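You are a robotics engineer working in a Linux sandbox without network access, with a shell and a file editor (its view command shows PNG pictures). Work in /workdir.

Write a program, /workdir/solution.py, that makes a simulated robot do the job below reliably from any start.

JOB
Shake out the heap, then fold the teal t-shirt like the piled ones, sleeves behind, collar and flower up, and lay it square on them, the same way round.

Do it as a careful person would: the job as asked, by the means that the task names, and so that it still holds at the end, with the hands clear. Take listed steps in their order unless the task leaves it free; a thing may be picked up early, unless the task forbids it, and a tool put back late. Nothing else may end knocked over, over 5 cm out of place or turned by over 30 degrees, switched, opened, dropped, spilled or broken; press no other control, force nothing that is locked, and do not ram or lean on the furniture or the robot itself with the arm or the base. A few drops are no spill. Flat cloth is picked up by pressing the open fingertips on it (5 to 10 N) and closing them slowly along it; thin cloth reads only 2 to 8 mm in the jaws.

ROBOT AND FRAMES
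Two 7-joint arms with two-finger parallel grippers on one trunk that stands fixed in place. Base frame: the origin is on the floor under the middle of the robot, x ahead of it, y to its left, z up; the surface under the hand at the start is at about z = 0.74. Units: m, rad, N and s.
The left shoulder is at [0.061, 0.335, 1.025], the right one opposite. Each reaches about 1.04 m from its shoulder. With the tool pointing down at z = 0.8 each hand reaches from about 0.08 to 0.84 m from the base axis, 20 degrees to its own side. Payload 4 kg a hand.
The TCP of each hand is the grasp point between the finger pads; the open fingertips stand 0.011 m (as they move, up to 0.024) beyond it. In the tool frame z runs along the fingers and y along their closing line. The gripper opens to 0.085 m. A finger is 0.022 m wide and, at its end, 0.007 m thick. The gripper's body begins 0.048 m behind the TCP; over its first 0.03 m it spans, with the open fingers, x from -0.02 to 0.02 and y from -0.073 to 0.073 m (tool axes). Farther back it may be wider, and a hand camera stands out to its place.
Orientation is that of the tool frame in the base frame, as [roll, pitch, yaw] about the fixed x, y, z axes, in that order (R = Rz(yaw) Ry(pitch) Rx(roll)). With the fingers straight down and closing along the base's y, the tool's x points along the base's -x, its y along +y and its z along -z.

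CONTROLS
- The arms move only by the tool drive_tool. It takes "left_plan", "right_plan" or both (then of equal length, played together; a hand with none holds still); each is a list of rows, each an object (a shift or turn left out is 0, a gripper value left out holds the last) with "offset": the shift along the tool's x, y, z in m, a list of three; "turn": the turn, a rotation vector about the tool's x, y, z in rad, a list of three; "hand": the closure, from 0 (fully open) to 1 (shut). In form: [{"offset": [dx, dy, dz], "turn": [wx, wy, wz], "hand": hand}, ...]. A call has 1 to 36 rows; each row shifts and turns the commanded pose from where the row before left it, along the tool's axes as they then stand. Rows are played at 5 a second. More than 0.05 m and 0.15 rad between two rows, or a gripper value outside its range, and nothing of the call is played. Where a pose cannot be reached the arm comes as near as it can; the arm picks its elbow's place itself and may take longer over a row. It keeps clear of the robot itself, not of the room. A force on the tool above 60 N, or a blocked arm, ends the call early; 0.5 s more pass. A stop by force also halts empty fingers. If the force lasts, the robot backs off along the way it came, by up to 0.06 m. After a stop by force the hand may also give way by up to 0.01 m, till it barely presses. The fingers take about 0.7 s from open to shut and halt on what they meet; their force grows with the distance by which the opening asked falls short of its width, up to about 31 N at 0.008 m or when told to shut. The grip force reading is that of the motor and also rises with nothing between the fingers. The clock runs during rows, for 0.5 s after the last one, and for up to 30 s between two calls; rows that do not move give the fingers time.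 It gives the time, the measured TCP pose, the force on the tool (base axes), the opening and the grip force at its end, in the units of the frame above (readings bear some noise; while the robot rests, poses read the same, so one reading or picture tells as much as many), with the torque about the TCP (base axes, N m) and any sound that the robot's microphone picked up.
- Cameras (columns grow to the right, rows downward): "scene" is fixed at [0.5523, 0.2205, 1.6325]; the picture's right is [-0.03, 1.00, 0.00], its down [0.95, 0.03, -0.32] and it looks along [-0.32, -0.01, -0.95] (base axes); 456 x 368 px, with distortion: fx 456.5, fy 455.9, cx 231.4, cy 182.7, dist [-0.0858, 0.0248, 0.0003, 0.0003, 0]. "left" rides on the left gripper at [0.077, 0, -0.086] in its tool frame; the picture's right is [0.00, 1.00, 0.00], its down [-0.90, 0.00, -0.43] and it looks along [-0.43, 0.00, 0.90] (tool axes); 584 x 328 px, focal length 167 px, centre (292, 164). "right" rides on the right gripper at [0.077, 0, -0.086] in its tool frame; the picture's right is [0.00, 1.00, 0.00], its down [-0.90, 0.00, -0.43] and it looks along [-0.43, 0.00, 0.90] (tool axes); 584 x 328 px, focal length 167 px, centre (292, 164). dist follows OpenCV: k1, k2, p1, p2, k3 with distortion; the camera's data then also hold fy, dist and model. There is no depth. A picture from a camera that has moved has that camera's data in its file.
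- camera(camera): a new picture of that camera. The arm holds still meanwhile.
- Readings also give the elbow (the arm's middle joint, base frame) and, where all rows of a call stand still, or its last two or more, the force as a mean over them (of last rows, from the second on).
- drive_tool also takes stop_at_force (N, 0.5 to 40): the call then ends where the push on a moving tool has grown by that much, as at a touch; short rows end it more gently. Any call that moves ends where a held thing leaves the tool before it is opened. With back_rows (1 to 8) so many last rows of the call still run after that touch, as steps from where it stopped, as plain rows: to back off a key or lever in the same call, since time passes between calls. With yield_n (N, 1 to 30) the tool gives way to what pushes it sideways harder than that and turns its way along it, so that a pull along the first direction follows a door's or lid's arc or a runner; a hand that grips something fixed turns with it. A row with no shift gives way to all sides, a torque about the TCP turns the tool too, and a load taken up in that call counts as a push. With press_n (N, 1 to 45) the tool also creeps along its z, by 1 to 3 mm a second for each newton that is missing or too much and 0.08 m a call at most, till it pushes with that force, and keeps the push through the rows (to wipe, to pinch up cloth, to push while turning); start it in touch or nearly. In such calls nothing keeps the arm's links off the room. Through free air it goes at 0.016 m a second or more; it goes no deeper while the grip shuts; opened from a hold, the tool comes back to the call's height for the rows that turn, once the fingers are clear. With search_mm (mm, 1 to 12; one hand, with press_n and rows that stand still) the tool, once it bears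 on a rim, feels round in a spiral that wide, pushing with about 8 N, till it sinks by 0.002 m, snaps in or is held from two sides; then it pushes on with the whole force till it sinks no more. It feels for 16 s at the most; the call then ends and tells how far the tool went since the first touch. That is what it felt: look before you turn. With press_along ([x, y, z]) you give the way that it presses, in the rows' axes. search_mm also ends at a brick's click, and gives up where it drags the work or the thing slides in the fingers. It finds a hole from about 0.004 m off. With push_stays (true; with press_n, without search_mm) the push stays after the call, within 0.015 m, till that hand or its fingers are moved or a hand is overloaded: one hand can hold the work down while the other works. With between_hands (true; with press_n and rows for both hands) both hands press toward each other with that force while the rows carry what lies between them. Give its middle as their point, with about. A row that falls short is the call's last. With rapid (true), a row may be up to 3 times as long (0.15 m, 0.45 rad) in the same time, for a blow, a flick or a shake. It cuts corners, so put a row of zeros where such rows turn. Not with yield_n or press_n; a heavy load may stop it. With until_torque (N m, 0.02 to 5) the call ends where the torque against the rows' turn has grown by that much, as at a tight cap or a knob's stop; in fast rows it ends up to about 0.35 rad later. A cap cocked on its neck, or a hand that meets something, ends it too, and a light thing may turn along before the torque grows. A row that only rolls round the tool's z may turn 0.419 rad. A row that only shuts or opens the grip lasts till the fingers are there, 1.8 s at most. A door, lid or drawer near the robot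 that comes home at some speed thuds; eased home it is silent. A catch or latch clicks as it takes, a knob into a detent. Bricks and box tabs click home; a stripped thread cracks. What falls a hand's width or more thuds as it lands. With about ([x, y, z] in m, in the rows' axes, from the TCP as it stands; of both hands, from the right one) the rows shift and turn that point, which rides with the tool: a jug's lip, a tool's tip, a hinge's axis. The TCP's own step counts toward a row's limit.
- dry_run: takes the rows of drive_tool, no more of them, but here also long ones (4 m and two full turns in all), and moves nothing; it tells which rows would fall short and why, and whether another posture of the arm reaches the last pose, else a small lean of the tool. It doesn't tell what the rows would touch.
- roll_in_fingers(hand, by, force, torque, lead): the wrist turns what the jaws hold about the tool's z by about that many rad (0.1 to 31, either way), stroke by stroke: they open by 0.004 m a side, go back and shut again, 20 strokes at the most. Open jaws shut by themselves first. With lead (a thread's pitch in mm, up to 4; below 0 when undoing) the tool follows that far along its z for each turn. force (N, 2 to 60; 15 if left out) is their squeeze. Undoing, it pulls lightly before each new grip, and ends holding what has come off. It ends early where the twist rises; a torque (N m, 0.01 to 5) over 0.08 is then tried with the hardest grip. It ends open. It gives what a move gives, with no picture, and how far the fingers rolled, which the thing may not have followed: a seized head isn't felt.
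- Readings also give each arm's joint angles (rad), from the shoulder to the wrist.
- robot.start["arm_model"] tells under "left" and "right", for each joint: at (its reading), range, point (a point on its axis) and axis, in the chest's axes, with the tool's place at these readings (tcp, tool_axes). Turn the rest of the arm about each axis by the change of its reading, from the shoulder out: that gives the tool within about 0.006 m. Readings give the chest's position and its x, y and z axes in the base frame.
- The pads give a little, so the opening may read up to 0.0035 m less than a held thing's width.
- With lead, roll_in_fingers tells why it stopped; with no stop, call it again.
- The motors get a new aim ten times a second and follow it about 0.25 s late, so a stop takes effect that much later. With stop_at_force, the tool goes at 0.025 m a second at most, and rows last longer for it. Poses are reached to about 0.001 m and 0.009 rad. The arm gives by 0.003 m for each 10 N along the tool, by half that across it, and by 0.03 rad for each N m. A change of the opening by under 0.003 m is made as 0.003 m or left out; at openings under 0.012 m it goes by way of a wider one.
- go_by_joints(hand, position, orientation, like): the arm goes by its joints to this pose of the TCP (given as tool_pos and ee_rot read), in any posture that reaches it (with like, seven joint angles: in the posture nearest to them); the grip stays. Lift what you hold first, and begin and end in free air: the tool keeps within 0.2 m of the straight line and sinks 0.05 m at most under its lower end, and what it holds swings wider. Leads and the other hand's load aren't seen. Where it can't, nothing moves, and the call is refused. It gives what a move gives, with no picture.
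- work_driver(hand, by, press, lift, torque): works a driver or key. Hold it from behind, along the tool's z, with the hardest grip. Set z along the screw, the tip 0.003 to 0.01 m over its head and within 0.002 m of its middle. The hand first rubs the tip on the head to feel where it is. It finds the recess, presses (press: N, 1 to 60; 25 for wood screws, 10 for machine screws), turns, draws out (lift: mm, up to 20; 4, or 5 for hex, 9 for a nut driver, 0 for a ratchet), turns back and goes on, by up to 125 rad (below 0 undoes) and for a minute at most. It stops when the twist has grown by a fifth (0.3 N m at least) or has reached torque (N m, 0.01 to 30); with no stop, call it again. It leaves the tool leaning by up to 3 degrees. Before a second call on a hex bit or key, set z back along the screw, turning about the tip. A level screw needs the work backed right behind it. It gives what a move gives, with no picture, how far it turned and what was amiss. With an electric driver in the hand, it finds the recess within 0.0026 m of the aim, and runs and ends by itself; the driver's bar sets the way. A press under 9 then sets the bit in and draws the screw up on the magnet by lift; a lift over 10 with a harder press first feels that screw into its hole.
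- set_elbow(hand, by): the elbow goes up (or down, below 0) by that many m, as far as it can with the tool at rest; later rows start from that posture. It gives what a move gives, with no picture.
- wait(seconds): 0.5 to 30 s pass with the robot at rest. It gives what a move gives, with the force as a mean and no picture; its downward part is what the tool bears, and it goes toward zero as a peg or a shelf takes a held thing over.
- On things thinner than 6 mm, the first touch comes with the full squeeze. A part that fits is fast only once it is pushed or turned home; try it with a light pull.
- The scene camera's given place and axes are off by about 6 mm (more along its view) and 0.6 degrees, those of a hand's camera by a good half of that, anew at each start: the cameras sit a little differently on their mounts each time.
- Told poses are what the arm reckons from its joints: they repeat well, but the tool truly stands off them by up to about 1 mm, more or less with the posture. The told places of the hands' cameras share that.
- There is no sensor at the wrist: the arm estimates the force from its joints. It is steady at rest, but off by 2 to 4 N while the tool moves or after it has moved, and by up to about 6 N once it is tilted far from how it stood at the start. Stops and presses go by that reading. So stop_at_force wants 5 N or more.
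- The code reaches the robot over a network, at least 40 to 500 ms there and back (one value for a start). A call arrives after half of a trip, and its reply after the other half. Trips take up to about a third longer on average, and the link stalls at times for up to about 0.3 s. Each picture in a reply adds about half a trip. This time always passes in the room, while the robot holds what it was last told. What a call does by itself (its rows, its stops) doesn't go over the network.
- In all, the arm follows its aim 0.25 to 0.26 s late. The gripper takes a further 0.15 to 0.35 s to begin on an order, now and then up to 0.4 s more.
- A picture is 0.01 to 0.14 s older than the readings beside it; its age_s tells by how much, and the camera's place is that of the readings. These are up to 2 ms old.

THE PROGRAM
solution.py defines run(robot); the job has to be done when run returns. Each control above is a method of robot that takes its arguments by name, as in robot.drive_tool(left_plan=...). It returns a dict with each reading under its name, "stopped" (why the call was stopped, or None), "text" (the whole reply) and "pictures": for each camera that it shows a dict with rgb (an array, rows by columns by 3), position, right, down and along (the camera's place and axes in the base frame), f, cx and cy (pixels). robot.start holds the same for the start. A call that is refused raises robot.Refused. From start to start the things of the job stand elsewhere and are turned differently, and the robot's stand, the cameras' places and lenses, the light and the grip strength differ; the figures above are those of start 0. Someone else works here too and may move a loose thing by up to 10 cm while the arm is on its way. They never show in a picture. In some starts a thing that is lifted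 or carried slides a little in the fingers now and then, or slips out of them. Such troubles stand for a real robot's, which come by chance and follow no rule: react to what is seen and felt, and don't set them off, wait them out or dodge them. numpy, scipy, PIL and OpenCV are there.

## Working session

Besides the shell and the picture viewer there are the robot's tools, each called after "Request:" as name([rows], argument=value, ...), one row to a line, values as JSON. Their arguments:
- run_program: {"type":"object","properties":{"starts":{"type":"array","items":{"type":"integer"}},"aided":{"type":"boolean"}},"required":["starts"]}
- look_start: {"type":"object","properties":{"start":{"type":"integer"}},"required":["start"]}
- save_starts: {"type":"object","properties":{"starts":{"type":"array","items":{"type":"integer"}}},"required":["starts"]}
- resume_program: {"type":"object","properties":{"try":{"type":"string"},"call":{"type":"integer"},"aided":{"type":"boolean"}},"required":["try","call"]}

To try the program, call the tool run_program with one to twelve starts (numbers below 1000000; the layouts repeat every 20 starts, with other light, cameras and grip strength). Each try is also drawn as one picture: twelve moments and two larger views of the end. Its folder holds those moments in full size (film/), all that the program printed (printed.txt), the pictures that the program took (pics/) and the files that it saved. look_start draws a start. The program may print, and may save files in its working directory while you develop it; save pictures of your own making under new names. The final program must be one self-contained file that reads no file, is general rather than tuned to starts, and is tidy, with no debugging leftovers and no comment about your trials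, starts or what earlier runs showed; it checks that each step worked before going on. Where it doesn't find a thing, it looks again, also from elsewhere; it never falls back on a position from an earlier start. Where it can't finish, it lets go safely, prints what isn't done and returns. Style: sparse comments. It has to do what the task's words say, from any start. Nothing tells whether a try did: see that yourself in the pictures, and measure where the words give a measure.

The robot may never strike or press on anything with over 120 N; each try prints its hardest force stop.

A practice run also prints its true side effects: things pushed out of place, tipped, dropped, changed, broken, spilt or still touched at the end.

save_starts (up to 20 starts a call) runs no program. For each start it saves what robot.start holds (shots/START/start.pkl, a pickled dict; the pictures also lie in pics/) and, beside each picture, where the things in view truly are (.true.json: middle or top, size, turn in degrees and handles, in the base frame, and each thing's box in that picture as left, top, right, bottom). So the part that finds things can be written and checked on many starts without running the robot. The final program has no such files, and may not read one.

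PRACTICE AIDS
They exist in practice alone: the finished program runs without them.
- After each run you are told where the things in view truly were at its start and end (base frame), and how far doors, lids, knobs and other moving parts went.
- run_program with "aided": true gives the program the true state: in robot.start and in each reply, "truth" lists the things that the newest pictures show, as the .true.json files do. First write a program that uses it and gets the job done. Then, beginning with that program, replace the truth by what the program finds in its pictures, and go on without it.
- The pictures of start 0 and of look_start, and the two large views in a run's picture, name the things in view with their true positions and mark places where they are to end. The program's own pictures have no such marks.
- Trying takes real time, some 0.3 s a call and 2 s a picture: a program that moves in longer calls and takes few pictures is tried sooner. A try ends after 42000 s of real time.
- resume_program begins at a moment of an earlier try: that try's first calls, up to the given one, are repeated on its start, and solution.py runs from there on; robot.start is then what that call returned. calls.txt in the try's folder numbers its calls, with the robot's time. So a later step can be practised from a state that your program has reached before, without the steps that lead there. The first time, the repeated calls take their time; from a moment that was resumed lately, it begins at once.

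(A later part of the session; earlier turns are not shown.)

```bash
cd /workdir; for d in runs/006* runs/007*; do echo $d $(grep -E '^[0-9]' $d/log.txt | tail -1 | cut -c1-50); done
```

```text
runs/006_start0 28 t=68.3 rt=460 [arm_test/next_corners/spread] dr
runs/006_start1 46 t=128.7 rt=772 [arm_test/lay_by_hem/let_go] dri
runs/006_start2 42 t=106.6 rt=581 [arm_test/fold_side/fold_over] d
runs/007_start3 62 t=192.9 rt=1218 [_run_code/arm_test/place] came
runs/007_start5 54 t=154.8 rt=1095 [_run_code/arm_test/place] came
runs/007_start7 28 t=65.3 rt=634 [_run_code/arm_test/lay_by_hem] d
```

```bash
cd /workdir; for d in runs/006_start0 runs/006_start1 runs/006_start2 runs/007_start3 runs/007_start5 runs/007_start7; do echo == $d; grep -B3 -A2 -E 'STOP' $d/log.txt | cut -c1-420; done
```

```text
== runs/006_start0
18 t=41.1 rt=287 [_run_module_as_main/_run_code/arm_test] camera left own=[[0.442, 0.383, 0.741], [0.462, 0.333, 0.742], [0.441, 0.222, 0.746], [0.377, 0.379, 0.741]] neck=[0.434, 0.306, 0.795] open=0.17 top=0.857
19 t=44.7 rt=348 [_run_module_as_main/_run_code/arm_test] drive_tool left_plan=11 rapid=True
      l p=[0.94, 0.4, 1.16] err=[0, 0, 0],0.01 F=[-1.4, 2.8, -2.0] w=0.0048 g=4.4 q=[-0.1, 0.9, -0.2, 0.6, 0.3, 0.8, -0.0] e=[0.38, 0.38, 1.29]
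20 t=46.2 rt=373 [_run_module_as_main/_run_code/arm_test] drive_tool left_plan=5 rapid=True STOP stopped in row 4 (left hand): the force on the tool passed its limit at 84 N (the readings are from after the  || stops so far: 1, the hardest at 84 N
      l p=[0.955, 0.406, 1.091] err=[-25, -14, 231],0.18 F=[-1.6, -0.8, 2.7] w=0.0048 g=4.3 q=[-0.2, 0.9, -0.2, 0.7, 0.2, 0.6, -0.0] e=[0.39, 0.39, 1.28]
21 t=50.4 rt=423 [_run_code/arm_test/let_go] drive_tool left_plan=6 right_plan=6 || stops so far: 1, the hardest at 84 N
--
27 t=67.1 rt=456 [arm_test/next_corners/pinch] drive_tool left_plan=10 right_plan=10 || stops so far: 1, the hardest at 84 N
      l p=[0.296, 0.521, 0.764] err=[-1, 0, 2],0.00 F=[-1.9, 1.6, 5.7] w=0.0 g=19.8 q=[-0.7, 0.6, 0.0, 2.3, -0.1, 0.2, -1.1] e=[0.24, 0.47, 1.38]
      r p=[0.548, 0.152, 0.764] err=[1, 0, 2],0.00 F=[1.0, -0.6, 2.3] w=0.0 g=21.7 q=[0.8, 1.2, 0.2, 0.7, -0.2, 1.2, -1.0] e=[0.33, -0.05, 1.18]
28 t=68.3 rt=460 [arm_test/next_corners/spread] drive_tool left_plan=9 right_plan=9 rapid=True STOP stopped in row 2 (left hand): the held thing left the tool; the commanded pose is now the measured one || stops so far: 1, the hardest at 84 N
      l p=[0.299, 0.518, 0.853] err=[-301, 44, -327],0.71 F=[0.5, 1.7, -2.5] w=0.0 g=19.9 q=[-0.5, 0.3, 0.2, 2.3, -0.1, 0.6, -1.2] e=[0.17, 0.4, 1.43]
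      r p=[0.545, 0.156, 0.854] err=[-55, 110, -326],1.05 F=[0.3, -1.0, 0.0] w=0.0 g=21.9 q=[0.9, 1.1, 0.3, 0.7, -0.3, 1.3, -1.3] e=[0.3, -0.05, 1.23]
== runs/006_start1
18 t=37.7 rt=309 [_run_module_as_main/_run_code/arm_test] camera left own=[[0.428, 0.269, 0.741], [0.408, 0.319, 0.742], [0.432, 0.428, 0.742], [0.493, 0.273, 0.741]] neck=[0.435, 0.353, 0.788] open=0.18 top=0.853
19 t=41.8 rt=392 [_run_module_as_main/_run_code/arm_test] drive_tool left_plan=11 rapid=True
      l p=[0.94, 0.4, 1.158] err=[0, 0, -2],0.01 F=[-3.1, -0.9, 0.8] w=0.0048 g=26.7 q=[-0.1, 0.9, -0.0, 0.6, 0.0, 0.8, 0.1] e=[0.38, 0.36, 1.3]
20 t=43.2 rt=421 [_run_module_as_main/_run_code/arm_test] drive_tool left_plan=5 rapid=True STOP stopped in row 5 (left hand): the force on the tool passed its limit at 82 N (the readings are from after the  || stops so far: 1, the hardest at 82 N
      l p=[0.969, 0.411, 1.097] err=[-11, -9, 237],0.24 F=[-7.0, 1.3, 4.9] w=0.0048 g=26.7 q=[-0.1, 0.9, -0.0, 0.7, 0.0, 0.5, 0.1] e=[0.39, 0.37, 1.28]
21 t=47.5 rt=472 [_run_code/arm_test/let_go] drive_tool left_plan=6 right_plan=6 || stops so far: 1, the hardest at 82 N
== runs/006_start2
18 t=34.1 rt=248 [_run_module_as_main/_run_code/arm_test] camera left own=[[0.428, 0.269, 0.741], [0.408, 0.319, 0.742], [0.43, 0.414, 0.742], [0.493, 0.273, 0.741]] neck=[0.446, 0.364, 0.776] open=0.19 top=0.846
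19 t=37.4 rt=322 [_run_module_as_main/_run_code/arm_test] drive_tool left_plan=11 rapid=True
      l p=[0.94, 0.398, 1.159] err=[0, -2, -1],0.01 F=[1.0, 2.1, -1.8] w=0.0056 g=14.2 q=[0.0, 0.9, 0.3, 0.6, -0.3, 0.8, 0.2] e=[0.38, 0.33, 1.3]
20 t=38.9 rt=356 [_run_module_as_main/_run_code/arm_test] drive_tool left_plan=5 rapid=True STOP stopped in row 5 (left hand): the force on the tool passed its limit at 95 N (the readings are from after the  || stops so far: 1, the hardest at 95 N
      l p=[0.971, 0.411, 1.096] err=[-9, -9, 236],0.24 F=[-1.4, 3.6, 5.0] w=0.0056 g=14.2 q=[-0.0, 0.9, 0.3, 0.7, -0.4, 0.5, 0.3] e=[0.4, 0.34, 1.27]
21 t=42.2 rt=402 [_run_code/arm_test/let_go] drive_tool left_plan=6 right_plan=6 || stops so far: 1, the hardest at 95 N
--
41 t=105.5 rt=575 [arm_test/fold_side/pinch] drive_tool left_plan=10 right_plan=10 || stops so far: 1, the hardest at 95 N
      l p=[0.278, 0.282, 0.766] err=[0, 0, 2],0.01 F=[0.3, -0.6, 6.6] w=0.0 g=18.1 q=[0.8, 0.6, 0.4, 2.5, -0.3, 0.2, 1.4] e=[0.23, 0.17, 1.38]
      r p=[0.388, 0.028, 0.764] err=[1, 1, 2],0.01 F=[1.2, -0.4, 5.4] w=0.0 g=19.0 q=[1.1, 0.8, 0.5, 1.7, -0.6, 0.7, 1.3] e=[0.19, -0.05, 1.31]
42 t=106.6 rt=581 [arm_test/fold_side/fold_over] drive_tool left_plan=13 right_plan=13 STOP stopped in row 2 (left hand): the held thing left the tool; the commanded pose is now the measured one || stops so far: 1, the hardest at 95 N
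      l p=[0.293, 0.288, 0.805] err=[-249, -28, 23],0.51 F=[-1.4, -0.7, 0.0] w=0.0 g=18.7 q=[0.7, 0.5, 0.5, 2.4, -0.1, 0.5, 1.3] e=[0.21, 0.21, 1.4]
      r p=[0.394, 0.027, 0.782] err=[-97, -11, -1],0.48 F=[1.2, -1.2, 0.9] w=0.0 g=18.6 q=[1.1, 0.8, 0.5, 1.6, -0.5, 0.9, 1.3] e=[0.21, -0.06, 1.31]
== runs/007_start3
18 t=39.3 rt=378 [_run_module_as_main/_run_code/arm_test] camera left own=[[0.359, 0.33, 0.741], [0.435, 0.331, 0.741], [0.497, 0.244, 0.741], [0.383, 0.412, 0.741]] neck=[0.525, 0.311, 0.744] open=0.2 top=0.846
19 t=43.2 rt=498 [_run_module_as_main/_run_code/arm_test] drive_tool left_plan=11 rapid=True
      l p=[0.94, 0.402, 1.162] err=[0, 2, 2],0.01 F=[-0.2, -2.5, 0.0] w=0.0032 g=33.0 q=[-0.1, 0.9, -0.1, 0.6, 0.1, 0.8, 0.0] e=[0.38, 0.37, 1.3]
20 t=45.1 rt=551 [_run_module_as_main/_run_code/arm_test] drive_tool left_plan=5 rapid=True STOP stopped in row 5 (left hand): the force on the tool passed its limit at 94 N (the readings are from after the  || stops so far: 1, the hardest at 94 N
      l p=[0.972, 0.411, 1.092] err=[-8, -9, 232],0.24 F=[-1.9, -1.8, 6.4] w=0.0032 g=32.2 q=[-0.1, 0.9, -0.1, 0.7, 0.1, 0.5, 0.1] e=[0.4, 0.38, 1.27]
21 t=48.3 rt=631 [_run_code/arm_test/let_go] drive_tool left_plan=6 right_plan=6 || stops so far: 1, the hardest at 94 N
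--
58 t=186.3 rt=1182 [arm_test/place/let_go] drive_tool left_plan=6 right_plan=6 || stops so far: 1, the hardest at 94 N
      l p=[0.329, -0.162, 0.891] err=[-1, 0, 0],0.00 F=[-0.7, 0.7, -1.5] w=0.0359 g=0.1 q=[0.8, 0.6, -0.2, 1.5, 0.0, 0.8, -2.6] e=[0.23, 0.15, 1.36]
      r p=[0.321, -0.332, 0.892] err=[1, 0, 1],0.01 F=[-3.2, -0.1, -0.3] w=0.0359 g=0.1 q=[-0.3, 0.2, -0.1, 2.3, -0.3, 0.7, 2.0] e=[0.12, -0.36, 1.44]
59 t=190.5 rt=1199 [_run_code/arm_test/place] drive_tool left_plan=9 right_plan=9 rapid=True STOP stopped in row 9 (left hand): the arm was blocked (upper arm on something outside); the commanded pose is now  || the left upper arm leant on something, up to 42 N | stops so far: 2, the hardest at 94 N
      l p=[0.306, 0.277, 1.129] err=[6, -23, -1],0.07 F=[-0.4, -0.9, 2.1] w=0.0359 g=0.2 q=[1.2, -0.5, 0.3, 2.0, 0.5, 1.4, -1.0] e=[-0.01, 0.53, 1.39]
      r p=[0.322, -0.383, 0.991] err=[2, -1, 0],0.01 F=[-0.8, 2.6, -0.8] w=0.0359 g=0.1 q=[-0.3, -0.1, -0.1, 2.1, -0.0, 1.1, 1.7] e=[0.04, -0.33, 1.45]
== runs/007_start5
18 t=42.4 rt=489 [_run_module_as_main/_run_code/arm_test] camera left own=[[0.359, 0.331, 0.741], [0.432, 0.336, 0.741], [0.496, 0.237, 0.746], [0.383, 0.412, 0.741]] neck=[0.523, 0.312, 0.745] open=0.21 top=0.848
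19 t=46.4 rt=579 [_run_module_as_main/_run_code/arm_test] drive_tool left_plan=11 rapid=True
      l p=[0.94, 0.399, 1.161] err=[1, -1, 1],0.00 F=[-0.8, -2.3, -1.2] w=0.0039 g=6.2 q=[-0.1, 0.9, -0.1, 0.5, 0.1, 0.8, 0.1] e=[0.38, 0.37, 1.29]
20 t=47.8 rt=611 [_run_module_as_main/_run_code/arm_test] drive_tool left_plan=5 rapid=True STOP stopped in row 3 (left hand): the force on the tool passed its limit at 60 N (the readings are from after the  || stops so far: 1, the hardest at 60 N
      l p=[0.952, 0.403, 1.094] err=[-28, -17, 234],0.14 F=[-1.7, -2.4, 2.9] w=0.0039 g=6.0 q=[-0.1, 0.9, -0.1, 0.6, 0.1, 0.7, 0.1] e=[0.39, 0.37, 1.28]
21 t=51.4 rt=688 [_run_code/arm_test/let_go] drive_tool left_plan=6 right_plan=6 || stops so far: 1, the hardest at 60 N
--
32 t=83.5 rt=803 [arm_test/fold_side/pinch] drive_tool left_plan=7 right_plan=7 rapid=True || stops so far: 1, the hardest at 60 N
      l p=[0.278, 0.333, 0.876] err=[-1, -1, -1],0.00 F=[-0.1, 0.3, 0.7] w=0.0465 g=0.1 q=[-0.0, 0.3, -0.6, 2.4, 0.6, 0.9, 0.4] e=[0.18, 0.34, 1.43]
      r p=[0.387, 0.084, 0.874] err=[0, 0, 0],0.01 F=[0.1, -1.6, 0.3] w=0.0465 g=0.0 q=[1.0, 0.7, 0.1, 1.5, -0.1, 1.0, 0.8] e=[0.21, -0.12, 1.35]
33 t=86.5 rt=811 [arm_test/fold_side/pinch] drive_tool left_plan=10 right_plan=10 STOP stopped in row 5 (left hand): the held thing left the tool; the commanded pose is now the measured one || stops so far: 1, the hardest at 60 N
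      l p=[0.276, 0.333, 0.765] err=[-2, 0, 1],0.01 F=[-0.8, -0.6, 0.6] w=0.0347 g=0.0 q=[0.2, 0.7, -0.4, 2.5, 1.1, 0.6, -0.2] e=[0.32, 0.28, 1.36]
      r p=[0.387, 0.085, 0.763] err=[0, 0, 1],0.00 F=[0.2, 1.4, -0.4] w=0.0347 g=0.4 q=[1.0, 0.8, 0.1, 1.6, -0.1, 0.8, 0.9] e=[0.25, -0.07, 1.3]
== runs/007_start7
18 t=32.8 rt=284 [_run_module_as_main/_run_code/arm_test] camera left own=[[0.511, 0.321, 0.741], [0.438, 0.315, 0.741], [0.38, 0.411, 0.741], [0.487, 0.24, 0.741]] neck=[0.347, 0.34, 0.745] open=0.2 top=0.85
19 t=36.1 rt=407 [_run_module_as_main/_run_code/arm_test] drive_tool left_plan=11 rapid=True
      l p=[0.94, 0.402, 1.16] err=[0, 2, 0],0.00 F=[2.5, -3.6, -2.7] w=0.0027 g=42.7 q=[-0.0, 0.9, 0.3, 0.6, -0.3, 0.8, 0.2] e=[0.38, 0.34, 1.3]
20 t=37.5 rt=459 [_run_module_as_main/_run_code/arm_test] drive_tool left_plan=5 rapid=True STOP stopped in row 4 (left hand): the force on the tool passed its limit at 78 N (the readings are from after the  || stops so far: 1, the hardest at 78 N
      l p=[0.96, 0.409, 1.091] err=[-19, -11, 231],0.18 F=[-0.4, -3.9, 3.6] w=0.0027 g=43.7 q=[-0.0, 0.9, 0.2, 0.7, -0.3, 0.6, 0.2] e=[0.4, 0.35, 1.28]
21 t=41.3 rt=532 [_run_code/arm_test/let_go] drive_tool left_plan=6 right_plan=6 || stops so far: 1, the hardest at 78 N
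--
27 t=61.8 rt=616 [arm_test/lay_by_hem/pinch] drive_tool left_plan=10 right_plan=10 || stops so far: 1, the hardest at 78 N
      l p=[0.396, 0.02, 0.764] err=[-1, -2, 2],0.00 F=[0.5, -1.4, 2.0] w=0.0015 g=0.0 q=[0.4, 0.8, -0.5, 1.8, 0.6, 0.7, -1.4] e=[0.35, 0.22, 1.31]
      r p=[0.648, 0.05, 0.764] err=[-2, 1, 1],0.00 F=[-0.3, -2.0, 5.7] w=0.0 g=34.1 q=[0.4, 1.3, -0.7, 0.6, 0.7, 1.4, 2.4] e=[0.44, -0.17, 1.13]
28 t=65.3 rt=634 [_run_code/arm_test/lay_by_hem] drive_tool left_plan=10 right_plan=10 rapid=True STOP stopped in row 10 (left hand): the arm was blocked (upper arm on something outside); the commanded pose is now || the left upper arm leant on something, up to 18 N | stops so far: 2, the hardest at 78 N
      l p=[0.515, 0.359, 1.191] err=[-15, -8, -19],0.11 F=[1.3, -2.7, -0.4] w=0.0 g=35.8 q=[-1.2, 0.7, -2.1, 1.6, 1.1, 1.5, 0.7] e=[0.14, 0.57, 1.36]
      r p=[0.538, 0.109, 1.195] err=[8, -4, -15],0.09 F=[-1.7, 1.5, 0.8] w=0.0 g=34.6 q=[0.9, 0.4, 0.2, 1.1, -0.2, 1.1, 1.0] e=[0.17, -0.21, 1.42]
```

```bash
cd /workdir; cut -c1-250 runs/007_start3/log.txt | sed 's/arm_test\///; s/_run_code\///; s/drive_tool //' | grep -v camera
```

```text
# options 3 {'main': <function arm_test at 0x7fe9a9859800>, 'kind': 'edge', 'jaws': 0.046, 'up': True, 'steps': ['hem', 'fold'], 'inset': 0.026}
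1 t=8.8 rt=37 [get_ready/go_by_joints] go_by_joints hand=right
      r p=[0.42, -0.06, 1.04] F=[-1.8, 1.6, 1.0] w=0.0853 g=0.1 q=[0.7, 0.2, -0.0, 1.7, 0.1, 1.0, -0.4] e=[0.13, -0.28, 1.44]
2 t=17.1 rt=68 [get_ready/go_by_joints] go_by_joints hand=left
      l p=[0.3, 0.3, 1.13] F=[-1.9, -0.5, 0.5] w=0.0853 g=0.0 q=[0.1, -0.5, -0.0, 2.0, 0.0, 1.2, -0.2] e=[-0.14, 0.36, 1.39]
3 t=18.2 rt=73 [get_ready] left_plan=1 right_plan=1
      l p=[0.3, 0.3, 1.13] err=[0, 0, 0],0.01 F=[-2.8, -0.4, 1.1] w=0.0853 g=0.0 q=[0.1, -0.5, -0.1, 2.0, 0.1, 1.2, -0.2] e=[-0.14, 0.36, 1.39]
      r p=[0.42, -0.06, 1.04] err=[-1, 0, 0],0.01 F=[-1.8, 0.5, 0.3] w=0.0853 g=0.0 q=[0.7, 0.2, -0.0, 1.7, 0.1, 1.0, -0.4] e=[0.13, -0.28, 1.44]
6 t=20.7 rt=86 [find_pile/flower_ray] right_plan=2 rapid=True
      r p=[0.37, -0.08, 1.04] err=[0, 0, 0],0.01 F=[-2.1, 2.7, -0.2] w=0.0853 g=0.0 q=[1.0, 0.1, 0.2, 1.8, 0.2, 1.0, -0.9] e=[0.08, -0.3, 1.44]
8 t=24.2 rt=101 [find_pile/flower_ray] right_plan=6 rapid=True
      r p=[0.322, -0.446, 1.039] err=[-1, 1, -1],0.01 F=[-2.9, 2.4, -0.4] w=0.0853 g=0.1 q=[0.8, -0.5, 0.9, 2.1, 0.4, 1.1, -0.1] e=[-0.08, -0.48, 1.39]
10 t=27.0 rt=116 [find_pile/flower_ray] right_plan=3 rapid=True
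      r p=[0.342, -0.259, 1.04] err=[-1, 1, 0],0.01 F=[-2.3, 0.7, -1.2] w=0.0853 g=0.1 q=[0.9, -0.3, 0.4, 2.1, 0.3, 1.0, -0.6] e=[-0.0, -0.41, 1.43]
# pile [0.418, -0.252] -3.099 0.212 0.178 0.047
12 t=29.6 rt=129 [survey] left_plan=5 right_plan=5 rapid=True
      l p=[0.3, 0.3, 1.131] err=[0, 0, 1],0.01 F=[-0.6, 0.5, 1.4] w=0.0853 g=0.1 q=[0.1, -0.5, -0.1, 2.0, 0.1, 1.2, -0.2] e=[-0.14, 0.36, 1.4]
      r p=[0.42, -0.06, 1.04] err=[0, 0, 0],0.01 F=[-3.4, 0.4, -0.2] w=0.0853 g=0.0 q=[0.9, 0.2, 0.3, 1.7, -0.0, 1.0, -0.3] e=[0.12, -0.27, 1.44]
13 t=31.0 rt=136 [survey/settle] wait seconds=0.5
15 t=33.5 rt=148 [pinch] left_plan=5 rapid=True
      l p=[0.492, 0.24, 0.874] err=[0, 0, 0],0.00 F=[-2.3, 1.0, 1.0] w=0.0464 g=0.1 q=[0.1, 0.5, -0.1, 1.8, 0.1, 0.8, -0.4] e=[0.27, 0.31, 1.39]
# drift left [-0.008, 0.002] 0.039
17 t=39.3 rt=356 [pinch] left_plan=10
      l p=[0.487, 0.244, 0.768] err=[3, 2, 6],0.01 F=[-1.1, 4.3, 13.7] w=0.0035 g=32.8 q=[0.2, 0.7, -0.1, 1.9, 0.1, 0.5, -0.4] e=[0.33, 0.29, 1.35]
19 t=43.2 rt=498 [_run_module_as_main/arm_test] left_plan=11 rapid=True
      l p=[0.94, 0.402, 1.162] err=[0, 2, 2],0.01 F=[-0.2, -2.5, 0.0] w=0.0032 g=33.0 q=[-0.1, 0.9, -0.1, 0.6, 0.1, 0.8, 0.0] e=[0.38, 0.37, 1.3]
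20 t=45.1 rt=551 [_run_module_as_main/arm_test] left_plan=5 rapid=True STOP stopped in row 5 (left hand): the force on the tool passed its limit at 94 N (the readings are from after the  || stops so far: 1, the hardest at 94 N
      l p=[0.972, 0.411, 1.092] err=[-8, -9, 232],0.24 F=[-1.9, -1.8, 6.4] w=0.0032 g=32.2 q=[-0.1, 0.9, -0.1, 0.7, 0.1, 0.5, 0.1] e=[0.4, 0.38, 1.27]
21 t=48.3 rt=631 [let_go] left_plan=6 right_plan=6 || stops so far: 1, the hardest at 94 N
      l p=[0.92, 0.407, 1.122] err=[0, -1, -1],0.01 F=[0.4, -3.0, 2.2] w=0.0799 g=0.0 q=[-0.1, 0.8, -0.1, 0.9, 0.1, 0.4, 0.0] e=[0.35, 0.37, 1.33]
      r p=[0.407, -0.066, 1.099] err=[-1, 0, 1],0.00 F=[-0.9, 1.9, -1.0] w=0.0805 g=0.2 q=[0.9, 0.1, 0.3, 1.6, -0.0, 1.2, -0.3] e=[0.1, -0.29, 1.44]
22 t=50.7 rt=644 [_run_module_as_main/arm_test] left_plan=4 rapid=True || stops so far: 1, the hardest at 94 N
      l p=[0.748, 0.4, 0.989] err=[-2, 0, -1],0.01 F=[-0.1, 1.7, 0.2] w=0.0799 g=0.1 q=[-0.1, 0.9, -0.1, 0.6, 0.1, 1.5, 0.1] e=[0.4, 0.38, 1.27]
# STEP hem
24 t=55.1 rt=663 [state] left_plan=9 right_plan=9 rapid=True || stops so far: 1, the hardest at 94 N
      l p=[0.301, 0.301, 1.133] err=[1, 1, 3],0.01 F=[-0.6, -0.5, 1.0] w=0.0853 g=0.0 q=[-0.2, -0.5, -0.2, 2.0, -0.1, 1.2, 0.1] e=[-0.14, 0.29, 1.39]
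      r p=[0.42, -0.06, 1.041] err=[0, 0, 1],0.00 F=[-1.9, 2.4, -0.7] w=0.0853 g=0.0 q=[0.9, 0.2, 0.3, 1.7, -0.0, 1.0, -0.3] e=[0.12, -0.27, 1.44]
25 t=56.5 rt=669 [state/settle] wait seconds=0.5 || stops so far: 1, the hardest at 94 N
# hem face up left near
26 t=60.2 rt=685 [lay_by_hem/pinch] left_plan=8 right_plan=8 rapid=True || stops so far: 1, the hardest at 94 N
      l p=[0.553, 0.417, 0.875] err=[-1, 0, 0],0.00 F=[-1.7, 1.8, 0.4] w=0.0459 g=0.0 q=[-0.3, 0.6, -0.2, 1.6, 0.1, 1.0, 1.6] e=[0.3, 0.4, 1.36]
      r p=[0.554, 0.163, 0.875] err=[0, 0, 1],0.00 F=[-2.8, -0.4, -0.7] w=0.0464 g=0.0 q=[1.0, 1.2, 0.9, 0.6, -0.8, 1.6, -2.1] e=[0.28, -0.01, 1.18]
27 t=66.9 rt=712 [lay_by_hem/pinch] left_plan=10 right_plan=10 || stops so far: 1, the hardest at 94 N
      l p=[0.555, 0.417, 0.764] err=[1, 0, 2],0.01 F=[-0.5, -0.3, 5.1] w=0.0 g=26.6 q=[-0.3, 0.8, -0.2, 1.6, 0.2, 0.7, 1.6] e=[0.35, 0.42, 1.31]
      r p=[0.554, 0.163, 0.765] err=[0, 1, 3],0.01 F=[-1.0, 2.4, 5.1] w=0.0 g=24.8 q=[1.0, 1.3, 0.8, 0.7, -0.8, 1.4, -2.1] e=[0.29, 0.01, 1.14]
28 t=70.1 rt=725 [lay_by_hem] left_plan=7 right_plan=7 rapid=True || stops so far: 1, the hardest at 94 N
      l p=[0.529, 0.367, 1.209] err=[-1, 0, -1],0.00 F=[-1.7, -1.4, 2.3] w=0.0 g=27.0 q=[-0.4, -0.1, -0.3, 1.6, -0.0, 1.0, 1.7] e=[0.03, 0.33, 1.44]
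      r p=[0.529, 0.113, 1.209] err=[-1, 1, -1],0.00 F=[-3.1, 1.3, -0.4] w=0.0 g=25.0 q=[1.4, 0.5, 1.1, 1.1, -0.7, 1.2, -1.9] e=[0.11, -0.14, 1.4]
29 t=74.2 rt=741 [lay_by_hem] left_plan=11 right_plan=11 rapid=True || stops so far: 1, the hardest at 94 N
      l p=[0.392, 0.459, 1.17] err=[0, -1, 0],0.01 F=[-1.5, 0.4, 0.4] w=0.0 g=25.9 q=[-1.2, -0.3, -0.5, 1.8, -0.4, 1.1, 0.8] e=[0.01, 0.2, 1.42]
      r p=[0.657, 0.461, 1.171] err=[0, 1, 1],0.00 F=[-2.5, -0.1, 1.6] w=0.0 g=24.6 q=[0.9, 1.1, 0.1, 0.5, -0.4, 0.1, -0.6] e=[0.28, -0.03, 1.23]
30 t=78.8 rt=761 [lay_by_hem] left_plan=13 right_plan=13 rapid=True || stops so far: 1, the hardest at 94 N
      l p=[0.391, 0.037, 0.769] err=[-2, 1, -1],0.00 F=[-0.9, 0.7, -0.5] w=0.0 g=26.1 q=[-1.9, -0.9, -2.2, 1.8, -0.9, 0.9, 0.1] e=[0.15, 0.01, 1.28]
      r p=[0.657, 0.037, 0.768] err=[-1, 1, -2],0.01 F=[-1.5, 1.3, -1.7] w=0.0 g=25.2 q=[0.6, 1.2, 0.2, 0.6, -0.2, 1.3, -0.5] e=[0.39, -0.11, 1.16]
31 t=82.3 rt=774 [lay_by_hem/let_go] left_plan=6 right_plan=6 || stops so far: 1, the hardest at 94 N
      l p=[0.391, 0.037, 0.829] err=[-2, 1, -1],0.00 F=[-1.5, 2.0, -0.3] w=0.0359 g=0.0 q=[-1.8, -0.8, -2.1, 1.8, -0.8, 1.0, 0.0] e=[0.13, 0.03, 1.31]
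      r p=[0.657, 0.037, 0.829] err=[0, 1, -1],0.01 F=[-3.5, 2.7, -0.8] w=0.0359 g=0.0 q=[0.6, 1.2, 0.2, 0.6, -0.2, 1.4, -0.5] e=[0.38, -0.11, 1.19]
# STEP fold
32 t=85.7 rt=788 [state] left_plan=7 right_plan=7 rapid=True || stops so far: 1, the hardest at 94 N
      l p=[0.299, 0.301, 1.129] err=[-1, 1, -1],0.01 F=[-0.8, 0.6, 0.0] w=0.0848 g=0.1 q=[-0.6, -0.6, -0.3, 2.0, -0.3, 1.2, 0.3] e=[-0.13, 0.22, 1.38]
      r p=[0.419, -0.06, 1.039] err=[-1, 0, -1],0.01 F=[-1.5, 1.7, 0.0] w=0.0848 g=0.0 q=[0.8, 0.2, 0.2, 1.7, 0.0, 1.0, -0.4] e=[0.12, -0.27, 1.44]
33 t=87.1 rt=793 [state/settle] wait seconds=0.5 || stops so far: 1, the hardest at 94 N
# side -1 {left: [0.292, -0.222], right: [0.024, -0.137]} {left: [-0.273, 0.0], right: [-0.104, 0.0]}
34 t=90.3 rt=806 [fold_side/pinch] left_plan=8 right_plan=8 rapid=True || stops so far: 1, the hardest at 94 N
      l p=[0.748, 0.31, 0.875] err=[1, 0, 1],0.00 F=[0.9, 1.4, -0.7] w=0.0459 g=0.0 q=[-0.1, 1.2, -0.6, 0.6, 0.5, 1.5, 1.4] e=[0.44, 0.38, 1.2]
      r p=[0.662, 0.044, 0.875] err=[0, 2, 0],0.00 F=[-2.0, -0.8, -0.3] w=0.0459 g=0.0 q=[0.5, 1.1, -0.1, 0.6, 0.1, 1.4, 1.0] e=[0.39, -0.14, 1.21]
35 t=96.1 rt=831 [fold_side/pinch] left_plan=10 right_plan=10 || stops so far: 1, the hardest at 94 N
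      l p=[0.747, 0.311, 0.764] err=[1, 1, 2],0.00 F=[-0.9, 1.3, 3.4] w=0.0 g=26.7 q=[-0.1, 1.3, -0.6, 0.7, 0.6, 1.3, 1.3] e=[0.45, 0.39, 1.16]
      r p=[0.662, 0.044, 0.765] err=[0, 2, 3],0.01 F=[-2.4, 0.3, 5.0] w=0.0 g=26.3 q=[0.5, 1.3, -0.1, 0.5, 0.1, 1.3, 1.0] e=[0.41, -0.13, 1.15]
36 t=100.7 rt=855 [fold_side/fold_over] left_plan=15 right_plan=15 || stops so far: 1, the hardest at 94 N
      l p=[0.474, 0.31, 0.783] err=[1, 0, 1],0.01 F=[-0.5, 0.2, 0.8] w=0.0 g=27.0 q=[0.5, 0.7, 0.6, 2.5, 0.5, -0.7, 0.9] e=[0.31, 0.19, 1.34]
      r p=[0.558, 0.043, 0.783] err=[0, 1, 0],0.01 F=[-0.3, 1.0, -1.1] w=0.0 g=27.0 q=[1.2, 0.9, 0.5, 1.7, 0.4, 0.2, 0.3] e=[0.2, -0.03, 1.28]
37 t=103.6 rt=867 [fold_side/fold_over/let_go] left_plan=6 right_plan=6 || stops so far: 1, the hardest at 94 N
      l p=[0.442, 0.31, 0.834] err=[0, 0, 1],0.01 F=[-0.9, 0.2, 1.4] w=0.03 g=0.3 q=[0.5, 0.4, 0.5, 2.5, 0.7, -0.3, 0.8] e=[0.22, 0.25, 1.41]
      r p=[0.524, 0.043, 0.832] err=[0, 1, 0],0.01 F=[-2.5, 0.8, -0.3] w=0.03 g=0.0 q=[1.2, 0.8, 0.5, 1.8, 0.4, 0.3, 0.3] e=[0.16, -0.05, 1.32]
38 t=107.5 rt=887 [state] left_plan=8 right_plan=8 rapid=True || stops so far: 1, the hardest at 94 N
      l p=[0.3, 0.299, 1.13] err=[0, -1, 0],0.01 F=[-2.2, -1.6, 1.0] w=0.0853 g=0.1 q=[-0.4, -0.5, -0.3, 2.0, -0.2, 1.2, 0.2] e=[-0.14, 0.24, 1.38]
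      r p=[0.419, -0.06, 1.04] err=[-1, 0, 0],0.00 F=[-2.5, 1.4, -0.2] w=0.0853 g=0.0 q=[1.1, 0.2, 0.6, 1.7, -0.1, 1.0, -0.2] e=[0.1, -0.25, 1.44]
39 t=108.9 rt=893 [state/settle] wait seconds=0.5 || stops so far: 1, the hardest at 94 N
# side 1 {left: [0.292, 0.221], right: [0.024, 0.137]} {left: [0.273, -0.0], right: [0.104, -0.0]}
40 t=111.2 rt=904 [fold_side/pinch] left_plan=7 right_plan=7 rapid=True || stops so far: 1, the hardest at 94 N
      l p=[0.303, 0.308, 0.874] err=[0, -1, -1],0.01 F=[-1.8, 1.0, -0.4] w=0.0464 g=0.1 q=[-0.1, 0.2, -0.3, 2.4, 0.2, 0.6, 1.3] e=[0.13, 0.34, 1.44]
      r p=[0.388, 0.043, 0.875] err=[0, 1, 1],0.00 F=[-0.4, 0.3, 0.7] w=0.0464 g=0.0 q=[1.0, 0.6, 0.2, 1.6, -0.1, 1.0, 0.8] e=[0.2, -0.13, 1.37]
41 t=121.0 rt=945 [fold_side/pinch] left_plan=10 right_plan=10 || stops so far: 1, the hardest at 94 N
      l p=[0.303, 0.307, 0.764] err=[-1, -1, 2],0.01 F=[-0.6, -0.3, 9.0] w=0.0 g=7.6 q=[0.1, 0.5, -0.0, 2.5, 0.4, 0.1, 1.0] e=[0.27, 0.3, 1.39]
      r p=[0.388, 0.044, 0.765] err=[0, 2, 2],0.01 F=[-1.4, 3.2, 6.3] w=0.0 g=26.5 q=[0.9, 0.8, 0.2, 1.7, -0.2, 0.7, 0.9] e=[0.24, -0.09, 1.32]
42 t=125.1 rt=961 [fold_side/fold_over] left_plan=14 right_plan=14 || stops so far: 1, the hardest at 94 N
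      l p=[0.576, 0.308, 0.782] err=[0, -2, 0],0.01 F=[-1.9, 2.8, -1.4] w=0.0 g=7.7 q=[0.0, 1.3, -0.2, 0.7, 0.2, 1.8, 1.5] e=[0.46, 0.33, 1.15]
      r p=[0.493, 0.043, 0.783] err=[1, 1, 1],0.00 F=[-3.8, 2.5, 1.1] w=0.0 g=26.2 q=[0.5, 1.3, 0.0, 0.6, -0.3, 1.8, 1.0] e=[0.41, -0.12, 1.13]
43 t=128.5 rt=971 [fold_side/fold_over/let_go] left_plan=6 right_plan=6 || stops so far: 1, the hardest at 94 N
      l p=[0.61, 0.306, 0.832] err=[-1, -1, 0],0.00 F=[-1.8, 3.2, -0.3] w=0.03 g=0.0 q=[0.0, 1.2, -0.2, 0.5, 0.2, 1.9, 1.5] e=[0.46, 0.33, 1.16]
      r p=[0.526, 0.042, 0.834] err=[1, 0, 1],0.00 F=[-3.6, 2.0, 0.9] w=0.03 g=0.1 q=[0.5, 1.2, -0.0, 0.6, -0.3, 1.8, 1.1] e=[0.41, -0.14, 1.17]
44 t=132.6 rt=985 [state] left_plan=9 right_plan=9 rapid=True || stops so far: 1, the hardest at 94 N
      l p=[0.301, 0.299, 1.131] err=[1, -1, 1],0.00 F=[0.4, -0.3, -0.7] w=0.0848 g=0.0 q=[-0.1, -0.5, -0.1, 2.0, -0.0, 1.2, -0.1] e=[-0.14, 0.32, 1.39]
      r p=[0.421, -0.06, 1.04] err=[1, 0, 0],0.00 F=[-3.1, 2.6, 0.1] w=0.0848 g=0.0 q=[1.2, 0.2, 0.6, 1.7, -0.1, 1.0, -0.2] e=[0.1, -0.25, 1.44]
45 t=133.9 rt=988 [state/settle] wait seconds=0.5 || stops so far: 1, the hardest at 94 N
46 t=136.9 rt=997 [pinch] left_plan=9 right_plan=9 rapid=True || stops so far: 1, the hardest at 94 N
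      l p=[0.597, 0.036, 0.874] err=[-1, 0, -2],0.00 F=[-2.9, 1.8, 1.7] w=0.0459 g=0.0 q=[0.4, 1.1, -0.3, 0.7, 0.2, 1.6, -0.5] e=[0.41, 0.2, 1.23]
      r p=[0.454, 0.036, 0.877] err=[0, 0, 1],0.01 F=[-0.9, 1.7, -0.2] w=0.0459 g=0.1 q=[1.2, 0.7, 0.5, 1.6, -0.2, 0.8, -0.6] e=[0.16, -0.09, 1.36]
47 t=142.5 rt=1019 [pinch] left_plan=10 right_plan=10 || stops so far: 1, the hardest at 94 N
      l p=[0.599, 0.037, 0.766] err=[0, 1, 2],0.00 F=[0.4, 4.6, 5.2] w=0.0 g=26.9 q=[0.4, 1.2, -0.3, 0.8, 0.2, 1.4, -0.5] e=[0.43, 0.2, 1.19]
      r p=[0.455, 0.036, 0.766] err=[0, 0, 2],0.01 F=[0.7, -0.2, 4.8] w=0.0 g=24.2 q=[1.1, 0.8, 0.4, 1.7, -0.3, 0.5, -0.6] e=[0.2, -0.05, 1.31]
48 t=146.5 rt=1034 [fold_over] left_plan=15 right_plan=15 || stops so far: 1, the hardest at 94 N
      l p=[0.59, 0.337, 0.782] err=[-1, 1, 0],0.00 F=[-0.6, 2.0, 0.3] w=0.0 g=27.0 q=[-0.2, 1.0, -0.3, 1.2, 0.2, 1.2, -0.2] e=[0.4, 0.39, 1.26]
      r p=[0.457, 0.335, 0.784] err=[0, -1, 1],0.01 F=[-0.8, 0.8, 0.4] w=0.0 g=24.3 q=[1.2, 1.3, 0.5, 0.6, -0.3, 1.1, -1.0] e=[0.2, 0.05, 1.14]
49 t=150.0 rt=1044 [fold_over/let_go] left_plan=6 right_plan=6 || stops so far: 1, the hardest at 94 N
      l p=[0.603, 0.336, 0.839] err=[-1, 0, -2],0.00 F=[-1.1, 1.9, -0.1] w=0.03 g=0.1 q=[-0.1, 0.9, -0.3, 1.1, 0.2, 1.3, -0.1] e=[0.39, 0.38, 1.28]
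      r p=[0.442, 0.329, 0.84] err=[1, 0, 1],0.01 F=[-0.3, 1.3, 1.9] w=0.03 g=0.2 q=[1.3, 1.2, 0.5, 0.6, -0.3, 1.2, -1.0] e=[0.18, 0.04, 1.18]
50 t=153.9 rt=1058 [state] left_plan=10 right_plan=10 rapid=True || stops so far: 1, the hardest at 94 N
      l p=[0.299, 0.301, 1.13] err=[-1, 1, 0],0.00 F=[-0.4, 0.9, 0.0] w=0.0853 g=0.0 q=[-0.4, -0.5, -0.2, 2.0, -0.2, 1.2, 0.2] e=[-0.14, 0.25, 1.39]
      r p=[0.419, -0.06, 1.04] err=[-1, 0, 0],0.01 F=[-0.2, 1.1, 0.3] w=0.0853 g=0.1 q=[1.2, 0.2, 0.6, 1.7, -0.1, 1.0, -0.3] e=[0.1, -0.25, 1.44]
51 t=155.3 rt=1063 [state/settle] wait seconds=0.5 || stops so far: 1, the hardest at 94 N
52 t=158.8 rt=1075 [place/pinch] left_plan=9 right_plan=9 rapid=True || stops so far: 1, the hardest at 94 N
      l p=[0.595, 0.205, 0.875] err=[0, -1, -1],0.00 F=[-1.2, 1.4, 0.8] w=0.0464 g=0.0 q=[0.0, 0.9, -0.5, 1.1, 0.3, 1.4, -0.4] e=[0.4, 0.33, 1.28]
      r p=[0.45, 0.206, 0.879] err=[-1, 1, 3],0.01 F=[-2.8, 0.5, -1.2] w=0.0464 g=0.0 q=[1.3, 0.9, 0.5, 1.0, -0.3, 1.1, -0.8] e=[0.17, -0.01, 1.27]
53 t=173.6 rt=1132 [place/pinch] left_plan=10 right_plan=10 || stops so far: 1, the hardest at 94 N
      l p=[0.596, 0.204, 0.766] err=[1, -1, 2],0.01 F=[-0.5, 1.4, 4.7] w=0.0 g=0.1 q=[0.0, 1.1, -0.4, 1.1, 0.3, 1.2, -0.4] e=[0.43, 0.33, 1.23]
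      r p=[0.45, 0.207, 0.766] err=[-1, 1, 3],0.01 F=[-4.2, -0.4, 5.0] w=0.0 g=0.4 q=[1.2, 1.1, 0.5, 1.1, -0.3, 0.9, -0.8] e=[0.18, 0.02, 1.22]
54 t=179.4 rt=1152 [place] left_plan=24 right_plan=24 || stops so far: 1, the hardest at 94 N
      l p=[0.567, -0.188, 1.063] err=[0, -1, -2],0.00 F=[0.2, 0.1, -1.6] w=0.0 g=0.1 q=[0.7, 0.9, -0.2, 0.5, 0.0, 1.4, -2.3] e=[0.32, 0.14, 1.3]
      r p=[0.561, -0.332, 1.065] err=[1, 0, 0],0.01 F=[-1.8, 1.6, -0.4] w=0.0 g=0.0 q=[-0.2, 0.5, -0.0, 1.2, -0.2, 1.5, 1.7] e=[0.25, -0.36, 1.4]
57 t=183.6 rt=1171 [place] left_plan=11 right_plan=11 || stops so far: 1, the hardest at 94 N
      l p=[0.328, -0.175, 0.832] err=[-1, 0, 0],0.00 F=[-0.1, -0.3, 1.2] w=0.0 g=0.1 q=[0.9, 0.7, -0.2, 1.6, 0.0, 0.7, -2.6] e=[0.24, 0.12, 1.34]
      r p=[0.322, -0.319, 0.834] err=[1, 0, 1],0.01 F=[-0.3, 2.2, -1.4] w=0.0 g=0.0 q=[-0.3, 0.3, -0.1, 2.4, -0.4, 0.5, 2.1] e=[0.19, -0.38, 1.42]
58 t=186.3 rt=1182 [place/let_go] left_plan=6 right_plan=6 || stops so far: 1, the hardest at 94 N
      l p=[0.329, -0.162, 0.891] err=[-1, 0, 0],0.00 F=[-0.7, 0.7, -1.5] w=0.0359 g=0.1 q=[0.8, 0.6, -0.2, 1.5, 0.0, 0.8, -2.6] e=[0.23, 0.15, 1.36]
      r p=[0.321, -0.332, 0.892] err=[1, 0, 1],0.01 F=[-3.2, -0.1, -0.3] w=0.0359 g=0.1 q=[-0.3, 0.2, -0.1, 2.3, -0.3, 0.7, 2.0] e=[0.12, -0.36, 1.44]
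59 t=190.5 rt=1199 [place] left_plan=9 right_plan=9 rapid=True STOP stopped in row 9 (left hand): the arm was blocked (upper arm on something outside); the commanded pose is now  || the left upper arm leant on something,
      l p=[0.306, 0.277, 1.129] err=[6, -23, -1],0.07 F=[-0.4, -0.9, 2.1] w=0.0359 g=0.2 q=[1.2, -0.5, 0.3, 2.0, 0.5, 1.4, -1.0] e=[-0.01, 0.53, 1.39]
      r p=[0.322, -0.383, 0.991] err=[2, -1, 0],0.01 F=[-0.8, 2.6, -0.8] w=0.0359 g=0.1 q=[-0.3, -0.1, -0.1, 2.1, -0.0, 1.1, 1.7] e=[0.04, -0.33, 1.45]
60 t=192.9 rt=1212 [place/flower_ray] right_plan=7 rapid=True || stops so far: 2, the hardest at 94 N
      r p=[0.348, -0.251, 1.041] err=[0, 0, 1],0.01 F=[-0.9, 1.8, 0.6] w=0.0359 g=0.0 q=[-1.1, -0.5, -0.9, 2.1, -0.5, 1.1, 0.3] e=[-0.04, -0.17, 1.4]
```

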